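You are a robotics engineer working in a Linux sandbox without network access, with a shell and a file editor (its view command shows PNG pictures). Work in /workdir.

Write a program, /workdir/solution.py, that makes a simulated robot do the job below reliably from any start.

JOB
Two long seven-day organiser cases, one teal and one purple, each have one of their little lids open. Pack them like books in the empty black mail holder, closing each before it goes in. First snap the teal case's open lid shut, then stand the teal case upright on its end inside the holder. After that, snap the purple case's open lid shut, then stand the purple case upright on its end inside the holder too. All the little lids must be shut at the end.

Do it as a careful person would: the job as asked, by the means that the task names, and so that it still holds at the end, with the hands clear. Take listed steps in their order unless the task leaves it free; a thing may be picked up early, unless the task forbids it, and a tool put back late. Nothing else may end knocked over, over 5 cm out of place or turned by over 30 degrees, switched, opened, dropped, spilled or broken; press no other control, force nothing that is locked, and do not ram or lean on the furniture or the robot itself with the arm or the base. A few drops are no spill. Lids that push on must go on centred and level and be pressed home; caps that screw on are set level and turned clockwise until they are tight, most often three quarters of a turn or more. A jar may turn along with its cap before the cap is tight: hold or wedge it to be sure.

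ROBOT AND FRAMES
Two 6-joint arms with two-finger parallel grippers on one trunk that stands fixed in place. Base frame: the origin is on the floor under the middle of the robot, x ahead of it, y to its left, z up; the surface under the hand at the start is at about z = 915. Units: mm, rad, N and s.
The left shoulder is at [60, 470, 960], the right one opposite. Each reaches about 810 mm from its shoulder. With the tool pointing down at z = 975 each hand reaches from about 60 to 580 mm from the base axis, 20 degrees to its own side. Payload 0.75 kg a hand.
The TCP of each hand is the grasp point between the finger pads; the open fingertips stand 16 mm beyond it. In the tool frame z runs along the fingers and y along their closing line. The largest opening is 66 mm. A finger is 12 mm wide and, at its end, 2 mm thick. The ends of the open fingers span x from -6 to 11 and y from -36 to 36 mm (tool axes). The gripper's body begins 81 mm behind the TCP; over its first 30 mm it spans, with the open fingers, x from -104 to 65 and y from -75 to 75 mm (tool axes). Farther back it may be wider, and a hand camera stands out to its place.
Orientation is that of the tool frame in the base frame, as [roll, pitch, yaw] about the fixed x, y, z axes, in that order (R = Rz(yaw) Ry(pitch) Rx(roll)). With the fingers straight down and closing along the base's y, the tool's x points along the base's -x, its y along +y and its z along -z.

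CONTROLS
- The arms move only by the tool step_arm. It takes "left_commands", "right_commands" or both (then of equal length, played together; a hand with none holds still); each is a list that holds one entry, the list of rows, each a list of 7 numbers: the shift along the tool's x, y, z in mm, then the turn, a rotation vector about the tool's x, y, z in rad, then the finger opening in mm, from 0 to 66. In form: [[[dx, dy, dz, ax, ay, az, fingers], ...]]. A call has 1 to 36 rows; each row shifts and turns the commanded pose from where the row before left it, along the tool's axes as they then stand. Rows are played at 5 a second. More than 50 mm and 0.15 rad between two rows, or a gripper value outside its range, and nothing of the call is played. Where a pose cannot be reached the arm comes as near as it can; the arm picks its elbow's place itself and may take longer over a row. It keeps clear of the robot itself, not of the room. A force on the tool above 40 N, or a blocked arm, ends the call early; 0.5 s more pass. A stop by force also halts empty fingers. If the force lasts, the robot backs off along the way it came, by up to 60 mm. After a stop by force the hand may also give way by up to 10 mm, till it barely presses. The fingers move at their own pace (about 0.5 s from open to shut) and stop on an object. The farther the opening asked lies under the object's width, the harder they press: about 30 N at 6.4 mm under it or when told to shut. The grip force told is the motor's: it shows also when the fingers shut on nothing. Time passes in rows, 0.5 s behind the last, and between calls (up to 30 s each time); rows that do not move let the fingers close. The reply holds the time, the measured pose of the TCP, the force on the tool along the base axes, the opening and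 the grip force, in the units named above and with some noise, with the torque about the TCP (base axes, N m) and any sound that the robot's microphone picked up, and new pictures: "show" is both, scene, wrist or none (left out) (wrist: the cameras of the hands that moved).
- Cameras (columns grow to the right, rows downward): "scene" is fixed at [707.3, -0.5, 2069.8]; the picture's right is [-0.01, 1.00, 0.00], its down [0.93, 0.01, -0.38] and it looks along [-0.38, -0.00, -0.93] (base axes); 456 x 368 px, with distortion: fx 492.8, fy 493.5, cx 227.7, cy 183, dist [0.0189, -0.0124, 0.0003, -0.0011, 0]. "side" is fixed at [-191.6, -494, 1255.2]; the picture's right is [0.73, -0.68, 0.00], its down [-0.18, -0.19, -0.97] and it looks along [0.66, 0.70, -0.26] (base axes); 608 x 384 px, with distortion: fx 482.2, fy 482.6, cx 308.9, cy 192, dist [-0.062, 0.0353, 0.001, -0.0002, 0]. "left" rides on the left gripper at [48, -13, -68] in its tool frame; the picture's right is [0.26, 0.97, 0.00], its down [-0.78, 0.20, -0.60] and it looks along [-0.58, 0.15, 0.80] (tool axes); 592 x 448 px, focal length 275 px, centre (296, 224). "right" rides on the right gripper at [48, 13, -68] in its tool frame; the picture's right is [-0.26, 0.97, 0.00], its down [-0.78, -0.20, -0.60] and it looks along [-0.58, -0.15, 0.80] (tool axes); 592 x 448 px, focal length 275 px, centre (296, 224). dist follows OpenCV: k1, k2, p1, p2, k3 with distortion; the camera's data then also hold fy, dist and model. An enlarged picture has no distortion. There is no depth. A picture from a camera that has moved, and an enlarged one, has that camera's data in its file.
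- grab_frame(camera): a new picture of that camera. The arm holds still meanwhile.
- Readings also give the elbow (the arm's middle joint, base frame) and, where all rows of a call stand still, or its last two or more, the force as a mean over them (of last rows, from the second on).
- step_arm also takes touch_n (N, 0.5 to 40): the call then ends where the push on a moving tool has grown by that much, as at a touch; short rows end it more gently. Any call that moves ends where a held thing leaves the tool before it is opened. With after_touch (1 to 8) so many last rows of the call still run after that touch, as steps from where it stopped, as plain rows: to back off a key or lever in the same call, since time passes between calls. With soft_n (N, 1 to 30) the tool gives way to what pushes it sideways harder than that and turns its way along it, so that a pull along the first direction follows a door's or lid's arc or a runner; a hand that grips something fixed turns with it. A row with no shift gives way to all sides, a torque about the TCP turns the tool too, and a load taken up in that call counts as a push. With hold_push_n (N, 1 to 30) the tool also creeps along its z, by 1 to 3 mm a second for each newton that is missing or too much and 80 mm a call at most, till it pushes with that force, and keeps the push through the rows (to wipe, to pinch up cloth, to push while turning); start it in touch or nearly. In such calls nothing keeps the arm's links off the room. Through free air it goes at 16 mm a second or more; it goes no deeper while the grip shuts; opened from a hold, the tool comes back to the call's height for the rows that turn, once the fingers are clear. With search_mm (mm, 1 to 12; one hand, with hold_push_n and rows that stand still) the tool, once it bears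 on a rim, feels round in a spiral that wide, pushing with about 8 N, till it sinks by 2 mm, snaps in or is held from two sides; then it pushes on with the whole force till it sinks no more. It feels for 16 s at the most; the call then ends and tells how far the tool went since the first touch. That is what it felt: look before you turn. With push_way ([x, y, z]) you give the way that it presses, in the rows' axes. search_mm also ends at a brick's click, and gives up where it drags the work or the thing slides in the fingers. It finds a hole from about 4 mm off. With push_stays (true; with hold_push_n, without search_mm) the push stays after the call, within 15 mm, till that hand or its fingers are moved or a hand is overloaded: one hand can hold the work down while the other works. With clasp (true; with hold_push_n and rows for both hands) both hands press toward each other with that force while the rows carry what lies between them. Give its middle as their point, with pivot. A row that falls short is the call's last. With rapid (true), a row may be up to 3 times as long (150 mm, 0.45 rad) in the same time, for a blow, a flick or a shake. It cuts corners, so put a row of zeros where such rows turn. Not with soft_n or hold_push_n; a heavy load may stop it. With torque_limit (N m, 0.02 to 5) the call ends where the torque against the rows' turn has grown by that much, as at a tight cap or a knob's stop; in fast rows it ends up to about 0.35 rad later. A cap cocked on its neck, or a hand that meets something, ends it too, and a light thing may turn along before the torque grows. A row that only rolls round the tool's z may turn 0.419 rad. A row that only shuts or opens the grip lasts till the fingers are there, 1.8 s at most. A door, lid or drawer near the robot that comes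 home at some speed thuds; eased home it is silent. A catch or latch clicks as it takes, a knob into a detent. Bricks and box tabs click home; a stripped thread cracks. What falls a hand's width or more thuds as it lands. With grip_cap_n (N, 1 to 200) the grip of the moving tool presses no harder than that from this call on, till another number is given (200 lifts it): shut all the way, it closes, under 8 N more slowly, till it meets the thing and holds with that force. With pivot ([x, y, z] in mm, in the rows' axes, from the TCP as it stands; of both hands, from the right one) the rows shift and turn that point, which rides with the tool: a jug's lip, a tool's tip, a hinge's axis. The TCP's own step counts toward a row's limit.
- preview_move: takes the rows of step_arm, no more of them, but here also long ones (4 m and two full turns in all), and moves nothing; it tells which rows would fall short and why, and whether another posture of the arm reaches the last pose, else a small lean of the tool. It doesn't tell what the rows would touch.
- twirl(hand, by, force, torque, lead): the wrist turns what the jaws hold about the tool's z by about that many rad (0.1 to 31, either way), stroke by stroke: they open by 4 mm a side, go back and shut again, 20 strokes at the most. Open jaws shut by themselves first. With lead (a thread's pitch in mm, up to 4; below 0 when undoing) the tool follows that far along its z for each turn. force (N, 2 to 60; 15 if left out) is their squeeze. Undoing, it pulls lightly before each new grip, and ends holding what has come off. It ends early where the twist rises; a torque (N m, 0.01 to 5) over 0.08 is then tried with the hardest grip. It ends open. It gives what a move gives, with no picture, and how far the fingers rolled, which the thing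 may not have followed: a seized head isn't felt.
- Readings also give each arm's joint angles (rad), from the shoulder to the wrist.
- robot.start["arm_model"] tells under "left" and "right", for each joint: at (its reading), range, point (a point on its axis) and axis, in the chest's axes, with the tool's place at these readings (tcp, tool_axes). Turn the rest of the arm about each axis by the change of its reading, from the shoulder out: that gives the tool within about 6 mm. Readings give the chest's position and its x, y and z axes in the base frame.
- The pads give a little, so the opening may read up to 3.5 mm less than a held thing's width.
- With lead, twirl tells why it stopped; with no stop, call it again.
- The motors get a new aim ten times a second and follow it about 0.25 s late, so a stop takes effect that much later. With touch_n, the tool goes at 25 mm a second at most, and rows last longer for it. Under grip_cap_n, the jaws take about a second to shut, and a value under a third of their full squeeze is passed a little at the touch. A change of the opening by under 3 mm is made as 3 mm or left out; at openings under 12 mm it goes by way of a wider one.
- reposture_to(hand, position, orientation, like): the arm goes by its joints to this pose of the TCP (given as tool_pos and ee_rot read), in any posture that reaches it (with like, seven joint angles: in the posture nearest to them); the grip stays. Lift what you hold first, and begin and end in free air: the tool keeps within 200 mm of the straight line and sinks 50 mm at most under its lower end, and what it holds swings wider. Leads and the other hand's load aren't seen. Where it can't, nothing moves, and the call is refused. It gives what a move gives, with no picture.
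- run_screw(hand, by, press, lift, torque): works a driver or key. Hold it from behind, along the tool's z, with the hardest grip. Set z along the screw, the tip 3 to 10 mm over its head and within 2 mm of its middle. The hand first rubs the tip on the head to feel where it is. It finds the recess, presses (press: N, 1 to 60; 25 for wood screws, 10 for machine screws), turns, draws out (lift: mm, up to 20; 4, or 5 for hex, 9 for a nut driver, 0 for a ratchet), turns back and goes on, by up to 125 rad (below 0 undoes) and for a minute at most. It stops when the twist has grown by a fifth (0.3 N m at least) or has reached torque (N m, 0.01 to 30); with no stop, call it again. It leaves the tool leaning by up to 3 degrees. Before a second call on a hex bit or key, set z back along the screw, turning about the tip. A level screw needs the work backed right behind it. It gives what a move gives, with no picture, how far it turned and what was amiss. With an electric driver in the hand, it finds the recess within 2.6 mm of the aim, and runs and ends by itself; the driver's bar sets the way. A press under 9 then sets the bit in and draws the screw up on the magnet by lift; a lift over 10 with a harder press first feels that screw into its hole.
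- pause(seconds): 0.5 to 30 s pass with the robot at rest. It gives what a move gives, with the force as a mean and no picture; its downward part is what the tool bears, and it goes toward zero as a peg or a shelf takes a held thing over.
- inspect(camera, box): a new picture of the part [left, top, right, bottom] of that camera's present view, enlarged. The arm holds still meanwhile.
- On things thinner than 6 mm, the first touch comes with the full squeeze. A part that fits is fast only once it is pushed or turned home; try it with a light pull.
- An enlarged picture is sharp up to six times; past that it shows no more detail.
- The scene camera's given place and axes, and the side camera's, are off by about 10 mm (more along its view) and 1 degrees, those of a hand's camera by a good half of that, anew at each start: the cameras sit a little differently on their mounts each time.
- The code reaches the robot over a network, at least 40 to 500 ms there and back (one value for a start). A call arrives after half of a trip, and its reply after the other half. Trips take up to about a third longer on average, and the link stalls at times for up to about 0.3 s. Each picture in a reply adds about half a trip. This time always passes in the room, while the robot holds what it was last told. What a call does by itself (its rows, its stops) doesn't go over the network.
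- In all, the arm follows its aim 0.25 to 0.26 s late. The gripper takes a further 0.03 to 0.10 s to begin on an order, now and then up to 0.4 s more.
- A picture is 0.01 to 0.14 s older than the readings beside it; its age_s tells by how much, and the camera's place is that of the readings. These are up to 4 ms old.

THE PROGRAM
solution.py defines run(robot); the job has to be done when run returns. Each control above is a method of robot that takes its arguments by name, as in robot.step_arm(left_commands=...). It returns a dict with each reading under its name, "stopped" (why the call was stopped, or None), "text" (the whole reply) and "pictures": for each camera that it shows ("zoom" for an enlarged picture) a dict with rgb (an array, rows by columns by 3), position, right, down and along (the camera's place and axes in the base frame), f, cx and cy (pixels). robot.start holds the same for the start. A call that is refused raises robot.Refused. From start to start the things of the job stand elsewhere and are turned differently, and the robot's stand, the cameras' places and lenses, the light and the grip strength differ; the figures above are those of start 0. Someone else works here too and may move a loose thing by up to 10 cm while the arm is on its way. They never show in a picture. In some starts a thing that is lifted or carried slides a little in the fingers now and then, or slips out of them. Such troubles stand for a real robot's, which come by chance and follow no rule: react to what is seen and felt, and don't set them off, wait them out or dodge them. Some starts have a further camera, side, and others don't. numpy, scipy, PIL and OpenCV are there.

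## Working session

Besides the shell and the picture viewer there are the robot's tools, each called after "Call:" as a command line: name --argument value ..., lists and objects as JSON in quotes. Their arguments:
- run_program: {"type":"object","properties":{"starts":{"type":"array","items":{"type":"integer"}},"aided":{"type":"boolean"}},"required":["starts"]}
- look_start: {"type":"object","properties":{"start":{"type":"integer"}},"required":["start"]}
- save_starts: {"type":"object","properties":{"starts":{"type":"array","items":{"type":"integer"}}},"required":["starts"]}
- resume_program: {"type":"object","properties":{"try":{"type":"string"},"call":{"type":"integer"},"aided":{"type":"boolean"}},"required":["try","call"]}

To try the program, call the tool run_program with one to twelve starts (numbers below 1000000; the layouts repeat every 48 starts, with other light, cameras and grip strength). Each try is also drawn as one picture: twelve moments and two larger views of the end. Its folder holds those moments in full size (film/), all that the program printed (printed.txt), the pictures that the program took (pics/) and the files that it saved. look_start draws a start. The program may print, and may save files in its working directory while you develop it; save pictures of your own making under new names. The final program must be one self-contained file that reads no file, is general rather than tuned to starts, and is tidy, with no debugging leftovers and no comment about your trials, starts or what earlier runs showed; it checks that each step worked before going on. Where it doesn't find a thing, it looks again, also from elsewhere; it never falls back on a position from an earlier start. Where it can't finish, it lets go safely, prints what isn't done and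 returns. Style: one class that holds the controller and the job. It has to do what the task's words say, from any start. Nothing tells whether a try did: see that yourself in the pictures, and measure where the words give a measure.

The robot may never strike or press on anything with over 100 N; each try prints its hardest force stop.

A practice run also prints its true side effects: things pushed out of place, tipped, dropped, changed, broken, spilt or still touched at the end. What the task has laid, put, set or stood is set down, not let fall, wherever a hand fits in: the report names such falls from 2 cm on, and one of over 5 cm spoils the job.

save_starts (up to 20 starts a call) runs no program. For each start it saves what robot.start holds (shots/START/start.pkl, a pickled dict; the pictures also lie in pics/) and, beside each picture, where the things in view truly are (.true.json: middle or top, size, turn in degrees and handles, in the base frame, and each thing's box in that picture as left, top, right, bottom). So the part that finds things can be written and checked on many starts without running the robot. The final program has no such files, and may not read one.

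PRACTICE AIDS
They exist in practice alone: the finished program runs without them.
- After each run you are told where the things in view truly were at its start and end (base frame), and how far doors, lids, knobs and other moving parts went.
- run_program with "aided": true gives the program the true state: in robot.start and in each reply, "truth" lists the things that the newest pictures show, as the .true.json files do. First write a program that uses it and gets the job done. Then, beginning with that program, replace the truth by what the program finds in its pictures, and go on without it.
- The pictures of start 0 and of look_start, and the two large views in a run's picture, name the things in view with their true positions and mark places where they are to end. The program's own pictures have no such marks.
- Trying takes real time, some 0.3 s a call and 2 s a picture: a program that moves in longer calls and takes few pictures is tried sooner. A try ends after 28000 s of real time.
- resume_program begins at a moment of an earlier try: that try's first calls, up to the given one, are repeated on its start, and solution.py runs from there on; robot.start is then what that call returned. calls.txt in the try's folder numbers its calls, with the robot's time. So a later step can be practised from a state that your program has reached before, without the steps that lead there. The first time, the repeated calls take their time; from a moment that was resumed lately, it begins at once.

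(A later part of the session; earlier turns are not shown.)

Call:
run_program --starts '[360,371,372,373,374,375,376,377,379,380,381,383]'

```text
start 360: the program ran to its end; ended at 557 s after 370 calls; force stops 0; side effects: none; picture: runs/020_start360/film.png
truly, at the start (base frame, mm): wednesday lid middle [533.0, 154.0, 971.0], turned to 70.0 degrees (shut 0.0, open 110.0); pill organiser middle [528.0, 165.0, 928.0], turned -154.0 degrees; mail holder top [322.0, 138.0, 919.0], turned 45.0 degrees; spare friday lid middle [439.0, -85.0, 971.0], turned to 70.0 degrees (shut 0.0, open 110.0); pill organiser middle [485.0, -34.0, 928.0], turned -143.0 degrees; mail holder middle [322.0, 138.0, 1040.0], turned 45.0 degrees; spare saturday lid middle [399.0, -89.0, 943.0], turned to -0.0 degrees (shut 0.0, open 110.0); friday lid middle [463.0, 143.0, 943.0], turned to -0.0 degrees (shut 0.0, open 110.0); saturday lid middle [432.0, 129.0, 943.0], turned to -0.0 degrees (shut 0.0, open 110.0); thursday lid middle [493.0, 158.0, 943.0], turned to -0.0 degrees (shut 0.0, open 110.0); supper plan note middle [562.0, 435.0, 1100.0], turned -45.0 degrees; tuesday lid middle [555.0, 188.0, 943.0], turned to -0.0 degrees (shut 0.0, open 110.0); spare thursday lid middle [453.0, -48.0, 943.0], turned to -0.0 degrees (shut 0.0, open 110.0); leaf magnet middle [559.0, 431.0, 1213.0], turned -45.0 degrees; monday lid middle [585.0, 202.0, 943.0], turned to -0.0 degrees (shut 0.0, open 110.0); spare wednesday lid middle [480.0, -27.0, 943.0], turned to -0.0 degrees (shut 0.0, open 110.0)
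truly, at the end (base frame, mm): wednesday lid middle [341.0, 148.0, 1038.0], turned to 0.0 degrees (shut 0.0, open 110.0); pill organiser middle [344.0, 165.0, 1038.0], turned -35.0 degrees; spare friday lid middle [289.0, 94.0, 1106.0], turned to 0.0 degrees (shut 0.0, open 110.0); pill organiser middle [274.0, 101.0, 1038.0], turned 142.0 degrees; spare saturday lid middle [289.0, 94.0, 1140.0], turned to 0.0 degrees (shut 0.0, open 110.0); spare thursday lid middle [289.0, 94.0, 1072.0], turned to 0.0 degrees (shut 0.0, open 110.0); spare wednesday lid middle [289.0, 94.0, 1038.0], turned to 0.0 degrees (shut 0.0, open 110.0); sunday lid middle [341.0, 148.0, 1140.0], turned to 0.0 degrees (shut 0.0, open 110.0); spare tuesday lid middle [289.0, 94.0, 1004.0], turned to 0.0 degrees (shut 0.0, open 110.0); mail holder middle [322.0, 138.0, 1040.0], turned 45.0 degrees; monday lid middle [341.0, 148.0, 1106.0], turned to 0.0 degrees (shut 0.0, open 110.0); tuesday lid middle [341.0, 148.0, 1072.0], turned to 0.0 degrees (shut 0.0, open 110.0); spare monday lid middle [289.0, 94.0, 970.0], turned to 0.0 degrees (shut 0.0, open 110.0); thursday lid middle [341.0, 148.0, 1004.0], turned to 0.0 degrees (shut 0.0, open 110.0); spare sunday lid middle [289.0, 94.0, 936.0], turned to 0.0 degrees (shut 0.0, open 110.0); friday lid middle [341.0, 148.0, 970.0], turned to 0.0 degrees (shut 0.0, open 110.0)
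truly, parts that move: wednesday lid turns from 0 (shut) to 110 (open) degrees: 70 at the start, -0 to 70 on the way, 0 at the end; spare friday lid turns from 0 (shut) to 110 (open) degrees: 70 at the start, -0 to 70 on the way, 0 at the end; spare saturday lid turns from 0 (shut) to 110 (open) degrees: -0 at the start, -0 to -0 on the way, 0 at the end; friday lid turns from 0 (shut) to 110 (open) degrees: -0 at the start, -0 to -0 on the way, 0 at the end; saturday lid turns from 0 (shut) to 110 (open) degrees: -0 at the start, -0 to -0 on the way, 0 at the end; thursday lid turns from 0 (shut) to 110 (open) degrees: -0 at the start, -0 to -0 on the way, 0 at the end; tuesday lid turns from 0 (shut) to 110 (open) degrees: -0 at the start, -0 to -0 on the way, 0 at the end; spare thursday lid turns from 0 (shut) to 110 (open) degrees: -0 at the start, -0 to -0 on the way, 0 at the end

start 371: the program ran to its end; ended at 365 s after 212 calls; force stops 0; side effects: none; picture: runs/020_start371/film.png
truly, at the start (base frame, mm): wednesday lid middle [326.0, -242.0, 971.0], turned to 70.0 degrees (shut 0.0, open 110.0); pill organiser middle [339.0, -242.0, 928.0], turned 88.0 degrees; mail holder top [425.0, -30.0, 919.0], turned 0.0 degrees; spare friday lid middle [444.0, -298.0, 971.0], turned to 70.0 degrees (shut 0.0, open 110.0); pill organiser middle [506.0, -268.0, 928.0], turned -165.0 degrees; sunday lid middle [343.0, -344.0, 943.0], turned to -0.0 degrees (shut 0.0, open 110.0); monday lid middle [345.0, -310.0, 943.0], turned to -0.0 degrees (shut 0.0, open 110.0); tuesday lid middle [346.0, -276.0, 943.0], turned to -0.0 degrees (shut 0.0, open 110.0); spare saturday lid middle [405.0, -286.0, 943.0], turned to -0.0 degrees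 (shut 0.0, open 110.0); sun lotion tube middle [455.0, -415.0, 965.0], turned -155.0 degrees; thursday lid middle [348.0, -208.0, 943.0], turned to -0.0 degrees (shut 0.0, open 110.0); friday lid middle [350.0, -174.0, 943.0], turned to -0.0 degrees (shut 0.0, open 110.0); spare thursday lid middle [471.0, -269.0, 943.0], turned to -0.0 degrees (shut 0.0, open 110.0); hand cream tube middle [520.0, -395.0, 982.0], turned -165.0 degrees; craft glue bottle middle [505.0, -500.0, 990.0], turned -180.0 degrees; saturday lid middle [351.0, -140.0, 943.0], turned to -0.0 degrees (shut 0.0, open 110.0)
truly, at the end (base frame, mm): wednesday lid middle [395.0, -38.0, 1038.0], turned to 0.0 degrees (shut 0.0, open 110.0); pill organiser middle [388.0, -22.0, 1038.0], turned 90.0 degrees; mail holder top [425.0, -30.0, 919.0], turned 0.0 degrees; spare friday lid middle [485.0, -37.0, 1106.0], turned to -0.0 degrees (shut 0.0, open 110.0); pill organiser middle [476.0, -22.0, 1038.0], turned 90.0 degrees
truly, parts that move: wednesday lid turns from 0 (shut) to 110 (open) degrees: 70 at the start, -0 to 70 on the way, 0 at the end; spare friday lid turns from 0 (shut) to 110 (open) degrees: 70 at the start, -0 to 70 on the way, -0 at the end; sunday lid turns from 0 (shut) to 110 (open) degrees: -0 at the start, -0 to -0 on the way, 0 at the end; monday lid turns from 0 (shut) to 110 (open) degrees: -0 at the start, -0 to -0 on the way, 0 at the end; tuesday lid turns from 0 (shut) to 110 (open) degrees: -0 at the start, -0 to -0 on the way, 0 at the end; spare saturday lid turns from 0 (shut) to 110 (open) degrees: -0 at the start, -0 to -0 on the way, -0 at the end; thursday lid turns from 0 (shut) to 110 (open) degrees: -0 at the start, -0 to -0 on the way, 0 at the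 end; friday lid turns from 0 (shut) to 110 (open) degrees: -0 at the start, -0 to -0 on the way, 0 at the end

start 372: the program ran to its end; ended at 347 s after 212 calls; force stops 0; side effects: none; picture: runs/020_start372/film.png
truly, at the start (base frame, mm): wednesday lid middle [324.0, -170.0, 971.0], turned to 70.0 degrees (shut 0.0, open 110.0); pill organiser middle [322.0, -158.0, 928.0], turned -171.0 degrees; mail holder top [325.0, -30.0, 919.0], turned 0.0 degrees; spare friday lid middle [427.0, -271.0, 971.0], turned to 70.0 degrees (shut 0.0, open 110.0); pill organiser middle [358.0, -275.0, 928.0], turned -7.0 degrees; spare monday lid middle [290.0, -275.0, 943.0], turned to -0.0 degrees (shut 0.0, open 110.0); spare sunday lid middle [256.0, -271.0, 943.0], turned to -0.0 degrees (shut 0.0, open 110.0); spare tuesday lid middle [323.0, -279.0, 943.0], turned to -0.0 degrees (shut 0.0, open 110.0); spare wednesday lid middle [357.0, -283.0, 943.0], turned to -0.0 degrees (shut 0.0, open 110.0); sun lotion tube middle [355.0, -415.0, 965.0], turned -155.0 degrees; spare thursday lid middle [391.0, -287.0, 943.0], turned to -0.0 degrees (shut 0.0, open 110.0); hand cream tube middle [420.0, -395.0, 982.0], turned -165.0 degrees; friday lid middle [254.0, -161.0, 943.0], turned to -0.0 degrees (shut 0.0, open 110.0); saturday lid middle [220.0, -166.0, 943.0], turned to -0.0 degrees (shut 0.0, open 110.0); thursday lid middle [287.0, -155.0, 943.0], turned to -0.0 degrees (shut 0.0, open 110.0); spare saturday lid middle [458.0, -295.0, 943.0], turned to -0.0 degrees (shut 0.0, open 110.0)
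truly, at the end (base frame, mm): wednesday lid middle [297.0, -38.0, 1038.0], turned to 0.0 degrees (shut 0.0, open 110.0); pill organiser middle [288.0, -23.0, 1038.0], turned 89.0 degrees; spare friday lid middle [381.0, -36.0, 970.0], turned to 0.0 degrees (shut 0.0, open 110.0); pill organiser middle [386.0, -20.0, 1038.0], turned -89.0 degrees; saturday lid middle [297.0, -38.0, 1140.0], turned to 0.0 degrees (shut 0.0, open 110.0); friday lid middle [297.0, -38.0, 1106.0], turned to 0.0 degrees (shut 0.0, open 110.0); thursday lid middle [297.0, -38.0, 1072.0], turned to 0.0 degrees (shut 0.0, open 110.0); tuesday lid middle [297.0, -38.0, 1004.0], turned to 0.0 degrees (shut 0.0, open 110.0); mail holder middle [325.0, -30.0, 1040.0], turned 0.0 degrees; monday lid middle [297.0, -38.0, 970.0], turned to 0.0 degrees (shut 0.0, open 110.0); sunday lid middle [297.0, -38.0, 936.0], turned to 0.0 degrees (shut 0.0, open 110.0); spare monday lid middle [381.0, -36.0, 1106.0], turned to 0.0 degrees (shut 0.0, open 110.0); spare sunday lid middle [381.0, -36.0, 1140.0], turned to 0.0 degrees (shut 0.0, open 110.0); spare tuesday lid middle [381.0, -36.0, 1072.0], turned to 0.0 degrees (shut 0.0, open 110.0); spare wednesday lid middle [381.0, -36.0, 1038.0], turned to 0.0 degrees (shut 0.0, open 110.0); spare thursday lid middle [381.0, -36.0, 1004.0], turned to 0.0 degrees (shut 0.0, open 110.0)
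truly, parts that move: wednesday lid turns from 0 (shut) to 110 (open) degrees: 70 at the start, -0 to 70 on the way, 0 at the end; spare friday lid turns from 0 (shut) to 110 (open) degrees: 70 at the start, -0 to 70 on the way, 0 at the end; spare monday lid turns from 0 (shut) to 110 (open) degrees: -0 at the start, -0 to -0 on the way, 0 at the end; spare sunday lid turns from 0 (shut) to 110 (open) degrees: -0 at the start, -0 to -0 on the way, 0 at the end; spare tuesday lid turns from 0 (shut) to 110 (open) degrees: -0 at the start, -0 to -0 on the way, 0 at the end; spare wednesday lid turns from 0 (shut) to 110 (open) degrees: -0 at the start, -0 to -0 on the way, 0 at the end; spare thursday lid turns from 0 (shut) to 110 (open) degrees: -0 at the start, -0 to -0 on the way, 0 at the end; friday lid turns from 0 (shut) to 110 (open) degrees: -0 at the start, -0 to -0 on the way, 0 at the end

start 373: the program ran to its end; ended at 469 s after 226 calls; force stops 0; side effects: none; picture: runs/020_start373/film.png
truly, at the start (base frame, mm): wednesday lid middle [404.0, 45.0, 971.0], turned to 70.0 degrees (shut 0.0, open 110.0); pill organiser middle [404.0, 32.0, 928.0], turned 2.0 degrees; mail holder top [375.0, 120.0, 919.0], turned 0.0 degrees; spare friday lid middle [332.0, -143.0, 971.0], turned to 70.0 degrees (shut 0.0, open 110.0); pill organiser middle [400.0, -130.0, 928.0], turned -180.0 degrees; mail holder middle [375.0, 120.0, 1040.0], turned 0.0 degrees; sunday lid middle [302.0, 21.0, 943.0], turned to -0.0 degrees (shut 0.0, open 110.0); spare saturday lid middle [298.0, -122.0, 943.0], turned to -0.0 degrees (shut 0.0, open 110.0); monday lid middle [336.0, 22.0, 943.0], turned to -0.0 degrees (shut 0.0, open 110.0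); spare thursday lid middle [366.0, -122.0, 943.0], turned to -0.0 degrees (shut 0.0, open 110.0); tuesday lid middle [370.0, 23.0, 943.0], turned to -0.0 degrees (shut 0.0, open 110.0); spare wednesday lid middle [400.0, -122.0, 943.0], turned to -0.0 degrees (shut 0.0, open 110.0); sun lotion tube middle [405.0, -265.0, 965.0], turned -155.0 degrees; spare tuesday lid middle [434.0, -122.0, 943.0], turned to -0.0 degrees (shut 0.0, open 110.0); hand cream tube middle [470.0, -245.0, 982.0], turned -165.0 degrees; thursday lid middle [438.0, 25.0, 943.0], turned to -0.0 degrees (shut 0.0, open 110.0)
truly, at the end (base frame, mm): wednesday lid middle [433.0, 115.0, 1038.0], turned to 0.0 degrees (shut 0.0, open 110.0); pill organiser middle [442.0, 130.0, 1038.0], turned -89.0 degrees; mail holder top [375.0, 120.0, 919.0], turned 0.0 degrees; spare friday lid middle [347.0, 113.0, 1106.0], turned to 0.0 degrees (shut 0.0, open 110.0); pill organiser middle [339.0, 128.0, 1038.0], turned 89.0 degrees; spare saturday lid middle [347.0, 113.0, 1140.0], turned to 0.0 degrees (shut 0.0, open 110.0); spare thursday lid middle [347.0, 113.0, 1072.0], turned to 0.0 degrees (shut 0.0, open 110.0); spare wednesday lid middle [347.0, 113.0, 1038.0], turned to 0.0 degrees (shut 0.0, open 110.0)
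truly, parts that move: wednesday lid turns from 0 (shut) to 110 (open) degrees: 70 at the start, -0 to 70.2 on the way, 0 at the end; spare friday lid turns from 0 (shut) to 110 (open) degrees: 70 at the start, -0 to 70 on the way, 0 at the end; sunday lid turns from 0 (shut) to 110 (open) degrees: -0 at the start, -0 to -0 on the way, 0 at the end; spare saturday lid turns from 0 (shut) to 110 (open) degrees: -0 at the start, -0 to -0 on the way, 0 at the end; monday lid turns from 0 (shut) to 110 (open) degrees: -0 at the start, -0 to -0 on the way, 0 at the end; spare thursday lid turns from 0 (shut) to 110 (open) degrees: -0 at the start, -0 to -0 on the way, 0 at the end; tuesday lid turns from 0 (shut) to 110 (open) degrees: -0 at the start, -0 to -0 on the way, 0 at the end; spare wednesday lid turns from 0 (shut) to 110 (open) degrees: -0 at the start, -0 to -0 on the way, 0 at the end

start 374: the program ran to its end; ended at 459 s after 287 calls; force stops 1, the hardest at 40 N; side effects: none; picture: runs/020_start374/film.png
truly, at the start (base frame, mm): wednesday lid middle [434.0, -84.0, 971.0], turned to 70.0 degrees (shut 0.0, open 110.0); pill organiser middle [435.0, -97.0, 928.0], turned 5.0 degrees; mail holder top [375.0, 20.0, 919.0], turned 0.0 degrees; spare friday lid middle [465.0, -225.0, 971.0], turned to 70.0 degrees (shut 0.0, open 110.0); pill organiser middle [397.0, -215.0, 928.0], turned -19.0 degrees; sun lotion tube middle [405.0, -365.0, 965.0], turned -155.0 degrees; hand cream tube middle [470.0, -345.0, 982.0], turned -165.0 degrees; craft glue bottle middle [455.0, -450.0, 990.0], turned -180.0 degrees; spare tuesday lid middle [362.0, -212.0, 943.0], turned to -0.0 degrees (shut 0.0, open 110.0); spare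 wednesday lid middle [394.0, -223.0, 943.0], turned to -0.0 degrees (shut 0.0, open 110.0); spare monday lid middle [330.0, -200.0, 943.0], turned to -0.0 degrees (shut 0.0, open 110.0); spare thursday lid middle [426.0, -234.0, 943.0], turned to -0.0 degrees (shut 0.0, open 110.0); spare sunday lid middle [298.0, -189.0, 943.0], turned to -0.0 degrees (shut 0.0, open 110.0); spare saturday lid middle [491.0, -256.0, 943.0], turned to -0.0 degrees (shut 0.0, open 110.0); sunday lid middle [334.0, -114.0, 943.0], turned to -0.0 degrees (shut 0.0, open 110.0); monday lid middle [368.0, -111.0, 943.0], turned to -0.0 degrees (shut 0.0, open 110.0)
truly, at the end (base frame, mm): wednesday lid middle [337.0, 13.0, 1038.0], turned to 0.0 degrees (shut 0.0, open 110.0); pill organiser middle [345.0, 29.0, 1038.0], turned -89.0 degrees; mail holder top [375.0, 20.0, 919.0], turned 0.0 degrees; spare friday lid middle [428.0, 15.0, 970.0], turned to 0.0 degrees (shut 0.0, open 110.0); pill organiser middle [436.0, 31.0, 1038.0], turned -89.0 degrees; sunday lid middle [337.0, 13.0, 1140.0], turned to 0.0 degrees (shut 0.0, open 110.0); monday lid middle [337.0, 13.0, 1106.0], turned to 0.0 degrees (shut 0.0, open 110.0); tuesday lid middle [337.0, 13.0, 1072.0], turned to 0.0 degrees (shut 0.0, open 110.0)
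truly, parts that move: wednesday lid turns from 0 (shut) to 110 (open) degrees: 70 at the start, -0 to 70.1 on the way, 0 at the end; spare friday lid turns from 0 (shut) to 110 (open) degrees: 70 at the start, -0 to 70 on the way, 0 at the end; spare tuesday lid turns from 0 (shut) to 110 (open) degrees: -0 at the start, -0 to -0 on the way, 0 at the end; spare wednesday lid turns from 0 (shut) to 110 (open) degrees: -0 at the start, -0 to -0 on the way, 0 at the end; spare monday lid turns from 0 (shut) to 110 (open) degrees: -0 at the start, -0 to -0 on the way, 0 at the end; spare thursday lid turns from 0 (shut) to 110 (open) degrees: -0 at the start, -0 to -0 on the way, 0 at the end; spare sunday lid turns from 0 (shut) to 110 (open) degrees: -0 at the start, -0 to -0 on the way, 0 at the end; spare saturday lid turns from 0 (shut) to 110 (open) degrees: -0 at the start, -0 to -0 on the way, 0 at the end

start 375: the simulator could not run this start; take another

start 376: the program ran to its end; ended at 2082 s after 855 calls; force stops 2, the hardest at 40 N; side effects: none; picture: runs/020_start376/film.png
truly, at the start (base frame, mm): wednesday lid middle [305.0, 273.0, 971.0], turned to 70.0 degrees (shut 0.0, open 110.0); pill organiser middle [315.0, 266.0, 928.0], turned 55.0 degrees; mail holder top [216.0, 315.0, 919.0], turned 45.0 degrees; spare friday lid middle [396.0, 168.0, 971.0], turned to 70.0 degrees (shut 0.0, open 110.0); pill organiser middle [443.0, 218.0, 928.0], turned -144.0 degrees; mail holder middle [216.0, 315.0, 1040.0], turned 45.0 degrees; thursday lid middle [342.0, 289.0, 943.0], turned to -0.0 degrees (shut 0.0, open 110.0); friday lid middle [361.0, 317.0, 943.0], turned to -0.0 degrees (shut 0.0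, open 110.0); tuesday lid middle [303.0, 233.0, 943.0], turned to -0.0 degrees (shut 0.0, open 110.0); saturday lid middle [381.0, 345.0, 943.0], turned to -0.0 degrees (shut 0.0, open 110.0); monday lid middle [283.0, 206.0, 943.0], turned to -0.0 degrees (shut 0.0, open 110.0); sunday lid middle [263.0, 178.0, 943.0], turned to -0.0 degrees (shut 0.0, open 110.0); spare saturday lid middle [356.0, 165.0, 943.0], turned to -0.0 degrees (shut 0.0, open 110.0); spare thursday lid middle [411.0, 205.0, 943.0], turned to -0.0 degrees (shut 0.0, open 110.0); leaf magnet middle [453.0, 608.0, 1213.0], turned -45.0 degrees; spare wednesday lid middle [439.0, 225.0, 943.0], turned to -0.0 degrees (shut 0.0, open 110.0)
truly, at the end (base frame, mm): wednesday lid middle [268.0, 341.0, 1018.0], turned to -0.0 degrees (shut 0.0, open 110.0); pill organiser middle [254.0, 351.0, 1021.0], turned 47.0 degrees; mail holder top [215.0, 312.0, 919.0], turned 45.0 degrees; pill organiser middle [207.0, 320.0, 1017.0], turned -135.0 degrees; mail holder middle [215.0, 312.0, 1040.0], turned 45.0 degrees; spare thursday lid middle [204.0, 302.0, 983.0], turned to -0.0 degrees (shut 0.0, open 110.0); spare wednesday lid middle [221.0, 319.0, 1007.0], turned to -0.0 degrees (shut 0.0, open 110.0); spare tuesday lid middle [238.0, 336.0, 1031.0], turned to -0.0 degrees (shut 0.0, open 110.0); spare monday lid middle [255.0, 353.0, 1055.0], turned to -0.0 degrees (shut 0.0, open 110.0); monday lid middle [236.0, 306.0, 970.0], turned to -0.0 degrees (shut 0.0, open 110.0); spare sunday lid middle [272.0, 370.0, 1080.0], turned to -0.0 degrees (shut 0.0, open 110.0); tuesday lid middle [252.0, 324.0, 994.0], turned to -0.0 degrees (shut 0.0, open 110.0); thursday lid middle [285.0, 359.0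, 1042.0], turned to 0.0 degrees (shut 0.0, open 110.0); friday lid middle [301.0, 376.0, 1066.0], turned to -0.0 degrees (shut 0.0, open 110.0); saturday lid middle [318.0, 394.0, 1090.0], turned to -0.0 degrees (shut 0.0, open 110.0)
truly, parts that move: wednesday lid turns from 0 (shut) to 110 (open) degrees: 70 at the start, -0 to 70 on the way, -0 at the end; spare friday lid turns from 0 (shut) to 110 (open) degrees: 70 at the start, -0 to 70.1 on the way, -0 at the end; thursday lid turns from 0 (shut) to 110 (open) degrees: -0 at the start, -0 to -0 on the way, 0 at the end; friday lid turns from 0 (shut) to 110 (open) degrees: -0 at the start, -0 to 0.1 on the way, -0 at the end; tuesday lid turns from 0 (shut) to 110 (open) degrees: -0 at the start, -0 to -0 on the way, -0 at the end; saturday lid turns from 0 (shut) to 110 (open) degrees: -0 at the start, -0 to -0 on the way, -0 at the end; monday lid turns from 0 (shut) to 110 (open) degrees: -0 at the start, -0 to -0 on the way, -0 at the end; sunday lid turns from 0 (shut) to 110 (open) degrees: -0 at the start, -0 to -0 on the way, 0 at the end
setback: the teal case has slipped out of the fingers
setback: the purple case has slipped out of the fingers
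setback: the right arm has met something
setback: the purple case has slipped out of the fingers
setback: the teal case is not seen where it should be
setback: the teal case is not seen where it should be
setback: the teal case is not seen where it should be
setback: the teal case is not seen where it should be
setback: the teal case is not seen where it should be
setback: the teal case is not to be seen
setback: the teal case is not seen where it should be
setback: the teal case is not seen where it should be
setback: the teal case is not seen where it should be
setback: the teal case is not seen where it should be
not done: the teal case doesn't stand in the holder
not done: the purple case doesn't stand in the holder

start 377: the program ran to its end; ended at 307 s after 204 calls; force stops 0; side effects: none; picture: runs/020_start377/film.png
truly, at the start (base frame, mm): wednesday lid middle [359.0, -168.0, 971.0], turned to 70.0 degrees (shut 0.0, open 110.0); pill organiser middle [357.0, -155.0, 928.0], turned -170.0 degrees; mail holder top [325.0, -30.0, 919.0], turned 0.0 degrees; spare friday lid middle [400.0, -274.0, 971.0], turned to 70.0 degrees (shut 0.0, open 110.0); pill organiser middle [332.0, -285.0, 928.0], turned -2.0 degrees; spare tuesday lid middle [298.0, -292.0, 943.0], turned to -0.0 degrees (shut 0.0, open 110.0); spare monday lid middle [264.0, -292.0, 943.0], turned to -0.0 degrees (shut 0.0, open 110.0); spare wednesday lid middle [332.0, -293.0, 943.0], turned to -0.0 degrees (shut 0.0, open 110.0); spare sunday lid middle [230.0, -291.0, 943.0], turned to -0.0 degrees (shut 0.0, open 110.0); spare thursday lid middle [366.0, -294.0, 943.0], turned to -0.0 degrees (shut 0.0, open 110.0); sun lotion tube middle [355.0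, -415.0, 965.0], turned -155.0 degrees; hand cream tube middle [420.0, -395.0, 982.0], turned -165.0 degrees; saturday lid middle [255.0, -165.0, 943.0], turned to -0.0 degrees (shut 0.0, open 110.0); friday lid middle [289.0, -159.0, 943.0], turned to -0.0 degrees (shut 0.0, open 110.0); spare saturday lid middle [434.0, -296.0, 943.0], turned to -0.0 degrees (shut 0.0, open 110.0); thursday lid middle [322.0, -153.0, 943.0], turned to -0.0 degrees (shut 0.0, open 110.0)
truly, at the end (base frame, mm): wednesday lid middle [296.0, -38.0, 1038.0], turned to 0.0 degrees (shut 0.0, open 110.0); pill organiser middle [288.0, -23.0, 1038.0], turned 89.0 degrees; spare friday lid middle [379.0, -39.0, 970.0], turned to 0.0 degrees (shut 0.0, open 110.0); pill organiser middle [386.0, -23.0, 1038.0], turned -88.0 degrees; tuesday lid middle [296.0, -38.0, 1004.0], turned to 0.0 degrees (shut 0.0, open 110.0); monday lid middle [296.0, -38.0, 970.0], turned to 0.0 degrees (shut 0.0, open 110.0); sunday lid middle [296.0, -38.0, 936.0], turned to 0.0 degrees (shut 0.0, open 110.0); thursday lid middle [296.0, -38.0, 1072.0], turned to 0.0 degrees (shut 0.0, open 110.0); friday lid middle [296.0, -38.0, 1106.0], turned to 0.0 degrees (shut 0.0, open 110.0); saturday lid middle [296.0, -38.0, 1140.0], turned to 0.0 degrees (shut 0.0, open 110.0); mail holder middle [325.0, -30.0, 1040.0], turned 0.0 degrees; spare monday lid middle [379.0, -39.0, 1106.0], turned to 0.0 degrees (shut 0.0, open 110.0); spare sunday lid middle [379.0, -39.0, 1140.0], turned to 0.0 degrees (shut 0.0, open 110.0); spare tuesday lid middle [379.0, -39.0, 1072.0], turned to 0.0 degrees (shut 0.0, open 110.0); spare thursday lid middle [379.0, -39.0, 1004.0], turned to 0.0 degrees (shut 0.0, open 110.0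); spare wednesday lid middle [379.0, -39.0, 1038.0], turned to -0.0 degrees (shut 0.0, open 110.0)
truly, parts that move: wednesday lid turns from 0 (shut) to 110 (open) degrees: 70 at the start, -0 to 70 on the way, 0 at the end; spare friday lid turns from 0 (shut) to 110 (open) degrees: 70 at the start, -0 to 70 on the way, 0 at the end; spare tuesday lid turns from 0 (shut) to 110 (open) degrees: -0 at the start, -0 to -0 on the way, 0 at the end; spare monday lid turns from 0 (shut) to 110 (open) degrees: -0 at the start, -0 to -0 on the way, 0 at the end; spare wednesday lid turns from 0 (shut) to 110 (open) degrees: -0 at the start, -0 to -0 on the way, -0 at the end; spare sunday lid turns from 0 (shut) to 110 (open) degrees: -0 at the start, -0 to -0 on the way, 0 at the end; spare thursday lid turns from 0 (shut) to 110 (open) degrees: -0 at the start, -0 to -0 on the way, 0 at the end; saturday lid turns from 0 (shut) to 110 (open) degrees: -0 at the start, -0 to -0 on the way, 0 at the end

start 379: the program ran to its end; ended at 340 s after 216 calls; force stops 0; side effects: none; picture: runs/020_start379/film.png
truly, at the start (base frame, mm): wednesday lid middle [487.0, -115.0, 971.0], turned to 70.0 degrees (shut 0.0, open 110.0); pill organiser middle [485.0, -102.0, 928.0], turned -170.0 degrees; mail holder top [475.0, 20.0, 919.0], turned 0.0 degrees; spare friday lid middle [480.0, -207.0, 971.0], turned to 70.0 degrees (shut 0.0, open 110.0); pill organiser middle [548.0, -195.0, 928.0], turned 180.0 degrees; sun lotion tube middle [505.0, -365.0, 965.0], turned -155.0 degrees; mail holder middle [475.0, 20.0, 1040.0], turned 0.0 degrees; spare saturday lid middle [446.0, -186.0, 943.0], turned to -0.0 degrees (shut 0.0, open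 110.0); hand cream tube middle [570.0, -345.0, 982.0], turned -165.0 degrees; spare thursday lid middle [514.0, -187.0, 943.0], turned to -0.0 degrees (shut 0.0, open 110.0); craft glue bottle middle [555.0, -450.0, 990.0], turned 180.0 degrees; saturday lid middle [383.0, -111.0, 943.0], turned to -0.0 degrees (shut 0.0, open 110.0); friday lid middle [417.0, -105.0, 943.0], turned to -0.0 degrees (shut 0.0, open 110.0); spare wednesday lid middle [548.0, -187.0, 943.0], turned to -0.0 degrees (shut 0.0, open 110.0); thursday lid middle [450.0, -100.0, 943.0], turned to -0.0 degrees (shut 0.0, open 110.0); spare tuesday lid middle [582.0, -187.0, 943.0], turned to -0.0 degrees (shut 0.0, open 110.0)
truly, at the end (base frame, mm): wednesday lid middle [536.0, 12.0, 1038.0], turned to 0.0 degrees (shut 0.0, open 110.0); pill organiser middle [531.0, 28.0, 1038.0], turned 90.0 degrees; mail holder top [475.0, 20.0, 919.0], turned 0.0 degrees; spare friday lid middle [449.0, 13.0, 1106.0], turned to 0.0 degrees (shut 0.0, open 110.0); pill organiser middle [441.0, 28.0, 1038.0], turned 89.0 degrees
truly, parts that move: wednesday lid turns from 0 (shut) to 110 (open) degrees: 70 at the start, -0 to 70 on the way, 0 at the end; spare friday lid turns from 0 (shut) to 110 (open) degrees: 70 at the start, -0 to 70 on the way, 0 at the end; spare saturday lid turns from 0 (shut) to 110 (open) degrees: -0 at the start, -0 to -0 on the way, 0 at the end; spare thursday lid turns from 0 (shut) to 110 (open) degrees: -0 at the start, -0 to -0 on the way, -0 at the end; saturday lid turns from 0 (shut) to 110 (open) degrees: -0 at the start, -0 to -0 on the way, -0 at the end; friday lid turns from 0 (shut) to 110 (open) degrees: -0 at the start, -0 to -0 on the way, 0 at the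 end; spare wednesday lid turns from 0 (shut) to 110 (open) degrees: -0 at the start, -0 to -0 on the way, 0 at the end; thursday lid turns from 0 (shut) to 110 (open) degrees: -0 at the start, -0 to -0 on the way, 0 at the end

start 380: the program ran to its end; ended at 403 s after 226 calls; force stops 0; side effects: none; picture: runs/020_start380/film.png
truly, at the start (base frame, mm): wednesday lid middle [326.0, -97.0, 971.0], turned to 70.0 degrees (shut 0.0, open 110.0); pill organiser middle [325.0, -84.0, 928.0], turned -177.0 degrees; mail holder top [325.0, 70.0, 919.0], turned 0.0 degrees; spare friday lid middle [449.0, -191.0, 971.0], turned to 70.0 degrees (shut 0.0, open 110.0); pill organiser middle [380.0, -189.0, 928.0], turned -12.0 degrees; mail holder middle [325.0, 70.0, 1040.0], turned 0.0 degrees; thursday lid middle [291.0, -78.0, 943.0], turned to -0.0 degrees (shut 0.0, open 110.0); friday lid middle [257.0, -80.0, 943.0], turned to -0.0 degrees (shut 0.0, open 110.0); spare sunday lid middle [278.0, -176.0, 943.0], turned to -0.0 degrees (shut 0.0, open 110.0); spare monday lid middle [312.0, -183.0, 943.0], turned to -0.0 degrees (shut 0.0, open 110.0); tuesday lid middle [358.0, -74.0, 943.0], turned to -0.0 degrees (shut 0.0, open 110.0); saturday lid middle [223.0, -82.0, 943.0], turned to -0.0 degrees (shut 0.0, open 110.0); spare tuesday lid middle [345.0, -190.0, 943.0], turned to -0.0 degrees (shut 0.0, open 110.0); sun lotion tube middle [355.0, -315.0, 965.0], turned -155.0 degrees; monday lid middle [392.0, -72.0, 943.0], turned to -0.0 degrees (shut 0.0, open 110.0); spare wednesday lid middle [378.0, -197.0, 943.0], turned to -0.0 degrees (shut 0.0, open 110.0)
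truly, at the end (base frame, mm): wednesday lid middle [288.0, 62.0, 1038.0], turned to 0.0 degrees (shut 0.0, open 110.0); pill organiser middle [296.0, 78.0, 1038.0], turned -89.0 degrees; mail holder top [325.0, 70.0, 919.0], turned 0.0 degrees; spare friday lid middle [383.0, 62.0, 970.0], turned to 0.0 degrees (shut 0.0, open 110.0); pill organiser middle [391.0, 77.0, 1038.0], turned -89.0 degrees; monday lid middle [288.0, 62.0, 1106.0], turned to 0.0 degrees (shut 0.0, open 110.0); sunday lid middle [288.0, 62.0, 1140.0], turned to 0.0 degrees (shut 0.0, open 110.0); tuesday lid middle [288.0, 62.0, 1072.0], turned to -0.0 degrees (shut 0.0, open 110.0); thursday lid middle [288.0, 62.0, 1004.0], turned to 0.0 degrees (shut 0.0, open 110.0); sun lotion tube middle [355.0, -315.0, 965.0], turned -155.0 degrees
truly, parts that move: wednesday lid turns from 0 (shut) to 110 (open) degrees: 70 at the start, -0 to 70 on the way, 0 at the end; spare friday lid turns from 0 (shut) to 110 (open) degrees: 70 at the start, -0 to 70 on the way, 0 at the end; thursday lid turns from 0 (shut) to 110 (open) degrees: -0 at the start, -0 to -0 on the way, 0 at the end; friday lid turns from 0 (shut) to 110 (open) degrees: -0 at the start, -0 to -0 on the way, 0 at the end; spare sunday lid turns from 0 (shut) to 110 (open) degrees: -0 at the start, -0 to -0 on the way, 0 at the end; spare monday lid turns from 0 (shut) to 110 (open) degrees: -0 at the start, -0 to -0 on the way, 0 at the end; tuesday lid turns from 0 (shut) to 110 (open) degrees: -0 at the start, -0 to -0 on the way, -0 at the end; saturday lid turns from 0 (shut) to 110 (open) degrees: -0 at the start, -0 to -0 on the way, 0 at the end

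start 381: the program ran to its end; ended at 734 s after 538 calls; force stops 0; side effects: none; picture: runs/020_start381/film.png
truly, at the start (base frame, mm): wednesday lid middle [356.0, 133.0, 971.0], turned to 70.0 degrees (shut 0.0, open 110.0); pill organiser middle [347.0, 142.0, 928.0], turned -136.0 degrees; mail holder top [216.0, 244.0, 919.0], turned 45.0 degrees; spare friday lid middle [371.0, 28.0, 971.0], turned to 70.0 degrees (shut 0.0, open 110.0); pill organiser middle [410.0, 85.0, 928.0], turned -135.0 degrees; mail holder middle [216.0, 244.0, 1040.0], turned 45.0 degrees; spare saturday lid middle [332.0, 19.0, 943.0], turned to -0.0 degrees (shut 0.0, open 110.0); saturday lid middle [268.0, 78.0, 943.0], turned to -0.0 degrees (shut 0.0, open 110.0); friday lid middle [292.0, 101.0, 943.0], turned to -0.0 degrees (shut 0.0, open 110.0); spare thursday lid middle [380.0, 67.0, 943.0], turned to -0.0 degrees (shut 0.0, open 110.0); sunday lid middle [415.0, 219.0, 943.0], turned to -0.0 degrees (shut 0.0, open 110.0); monday lid middle [391.0, 195.0, 943.0], turned to -0.0 degrees (shut 0.0, open 110.0); tuesday lid middle [366.0, 172.0, 943.0], turned to -0.0 degrees (shut 0.0, open 110.0); thursday lid middle [317.0, 125.0, 943.0], turned to -0.0 degrees (shut 0.0, open 110.0); spare wednesday lid middle [404.0, 91.0, 943.0], turned to -0.0 degrees (shut 0.0, open 110.0); spare tuesday lid middle [428.0, 115.0, 943.0], turned to -0.0 degrees (shut 0.0, open 110.0)
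truly, at the end (base frame, mm): wednesday lid middle [182.0, 192.0, 1038.0], turned to 0.0 degrees (shut 0.0, open 110.0); pill organiser middle [171.0, 205.0, 1038.0], turned 148.0 degrees; spare friday lid middle [234.0, 265.0, 970.0], turned to 0.0 degrees (shut 0.0, open 110.0); pill organiser middle [239.0, 248.0, 1038.0], turned -36.0 degrees; friday lid middle [182.0, 192.0, 1106.0], turned to 0.0 degrees (shut 0.0, open 110.0); saturday lid middle [182.0, 192.0, 1140.0], turned to 0.0 degrees (shut 0.0, open 110.0); thursday lid middle [182.0, 192.0, 1072.0], turned to 0.0 degrees (shut 0.0, open 110.0); tuesday lid middle [182.0, 192.0, 1004.0], turned to 0.0 degrees (shut 0.0, open 110.0); spare monday lid middle [234.0, 265.0, 1106.0], turned to 0.0 degrees (shut 0.0, open 110.0); spare sunday lid middle [234.0, 265.0, 1140.0], turned to 0.0 degrees (shut 0.0, open 110.0); mail holder middle [216.0, 244.0, 1040.0], turned 45.0 degrees; spare tuesday lid middle [234.0, 265.0, 1072.0], turned to 0.0 degrees (shut 0.0, open 110.0); spare wednesday lid middle [234.0, 265.0, 1038.0], turned to 0.0 degrees (shut 0.0, open 110.0); monday lid middle [182.0, 192.0, 970.0], turned to 0.0 degrees (shut 0.0, open 110.0); spare thursday lid middle [234.0, 265.0, 1004.0], turned to 0.0 degrees (shut 0.0, open 110.0); sunday lid middle [182.0, 192.0, 936.0], turned to 0.0 degrees (shut 0.0, open 110.0)
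truly, parts that move: wednesday lid turns from 0 (shut) to 110 (open) degrees: 70 at the start, -0 to 70 on the way, 0 at the end; spare friday lid turns from 0 (shut) to 110 (open) degrees: 70 at the start, -0 to 70 on the way, 0 at the end; spare saturday lid turns from 0 (shut) to 110 (open) degrees: -0 at the start, -0 to -0 on the way, 0 at the end; saturday lid turns from 0 (shut) to 110 (open) degrees: -0 at the start, -0 to -0 on the way, 0 at the end; friday lid turns from 0 (shut) to 110 (open) degrees: -0 at the start, -0 to -0 on the way, 0 at the end; spare thursday lid turns from 0 (shut) to 110 (open) degrees: -0 at the start, -0 to -0 on the way, 0 at the end; sunday lid turns from 0 (shut) to 110 (open) degrees: -0 at the start, -0 to -0 on the way, 0 at the end; monday lid turns from 0 (shut) to 110 (open) degrees: -0 at the start, -0 to -0 on the way, 0 at the end
setback: the purple case can't go in as it is held
setback: the purple case can't go in as it is held

start 383: the program ran to its end; ended at 351 s after 219 calls; force stops 0; side effects: none; picture: runs/020_start383/film.png
truly, at the start (base frame, mm): wednesday lid middle [373.0, -155.0, 971.0], turned to 70.0 degrees (shut 0.0, open 110.0); pill organiser middle [373.0, -142.0, 928.0], turned -179.0 degrees; mail holder top [325.0, -30.0, 919.0], turned 0.0 degrees; spare friday lid middle [306.0, -276.0, 971.0], turned to 70.0 degrees (shut 0.0, open 110.0); pill organiser middle [375.0, -279.0, 928.0], turned 167.0 degrees; hand cream tube middle [420.0, -395.0, 982.0], turned -165.0 degrees; sun lotion tube middle [355.0, -415.0, 965.0], turned -155.0 degrees; craft glue bottle middle [405.0, -500.0, 990.0], turned 180.0 degrees; spare tuesday lid middle [410.0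, -279.0, 943.0], turned to -0.0 degrees (shut 0.0, open 110.0); spare wednesday lid middle [377.0, -271.0, 943.0], turned to -0.0 degrees (shut 0.0, open 110.0); spare monday lid middle [443.0, -286.0, 943.0], turned to -0.0 degrees (shut 0.0, open 110.0); spare thursday lid middle [344.0, -264.0, 943.0], turned to -0.0 degrees (shut 0.0, open 110.0); spare sunday lid middle [476.0, -294.0, 943.0], turned to -0.0 degrees (shut 0.0, open 110.0); powder jar middle [555.0, -425.0, 982.0], turned -120.0 degrees; spare saturday lid middle [277.0, -249.0, 943.0], turned to -0.0 degrees (shut 0.0, open 110.0); supplement bottle middle [530.0, -515.0, 970.0], turned 180.0 degrees
truly, at the end (base frame, mm): wednesday lid middle [284.0, -42.0, 1038.0], turned to 0.0 degrees (shut 0.0, open 110.0); pill organiser middle [292.0, -27.0, 1038.0], turned -88.0 degrees; mail holder top [325.0, -30.0, 919.0], turned 0.0 degrees; spare friday lid middle [385.0, -40.0, 1106.0], turned to 0.0 degrees (shut 0.0, open 110.0); pill organiser middle [378.0, -24.0, 1038.0], turned 90.0 degrees; thursday lid middle [284.0, -42.0, 1004.0], turned to 0.0 degrees (shut 0.0, open 110.0); friday lid middle [284.0, -42.0, 970.0], turned to 0.0 degrees (shut 0.0, open 110.0); tuesday lid middle [284.0, -42.0, 1072.0], turned to 0.0 degrees (shut 0.0, open 110.0); saturday lid middle [284.0, -42.0, 936.0], turned to 0.0 degrees (shut 0.0, open 110.0); monday lid middle [284.0, -42.0, 1106.0], turned to 0.0 degrees (shut 0.0, open 110.0); sunday lid middle [284.0, -42.0, 1140.0], turned to 0.0 degrees (shut 0.0, open 110.0); mail holder middle [325.0, -30.0, 1040.0], turned 0.0 degrees; spare saturday lid middle [385.0, -40.0, 1140.0], turned to 0.0 degrees (shut 0.0, open 110.0); spare thursday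 lid middle [385.0, -40.0, 1072.0], turned to 0.0 degrees (shut 0.0, open 110.0); sun lotion tube middle [355.0, -415.0, 965.0], turned -155.0 degrees; spare wednesday lid middle [385.0, -40.0, 1038.0], turned to 0.0 degrees (shut 0.0, open 110.0)
truly, parts that move: wednesday lid turns from 0 (shut) to 110 (open) degrees: 70 at the start, -0 to 70 on the way, 0 at the end; spare friday lid turns from 0 (shut) to 110 (open) degrees: 70 at the start, -0 to 70 on the way, 0 at the end; spare tuesday lid turns from 0 (shut) to 110 (open) degrees: -0 at the start, -0 to -0 on the way, 0 at the end; spare wednesday lid turns from 0 (shut) to 110 (open) degrees: -0 at the start, -0 to -0 on the way, 0 at the end; spare monday lid turns from 0 (shut) to 110 (open) degrees: -0 at the start, -0 to -0 on the way, 0 at the end; spare thursday lid turns from 0 (shut) to 110 (open) degrees: -0 at the start, -0 to -0 on the way, 0 at the end; spare sunday lid turns from 0 (shut) to 110 (open) degrees: -0 at the start, -0 to -0 on the way, 0 at the end; spare saturday lid turns from 0 (shut) to 110 (open) degrees: -0 at the start, -0 to -0 on the way, 0 at the end
```

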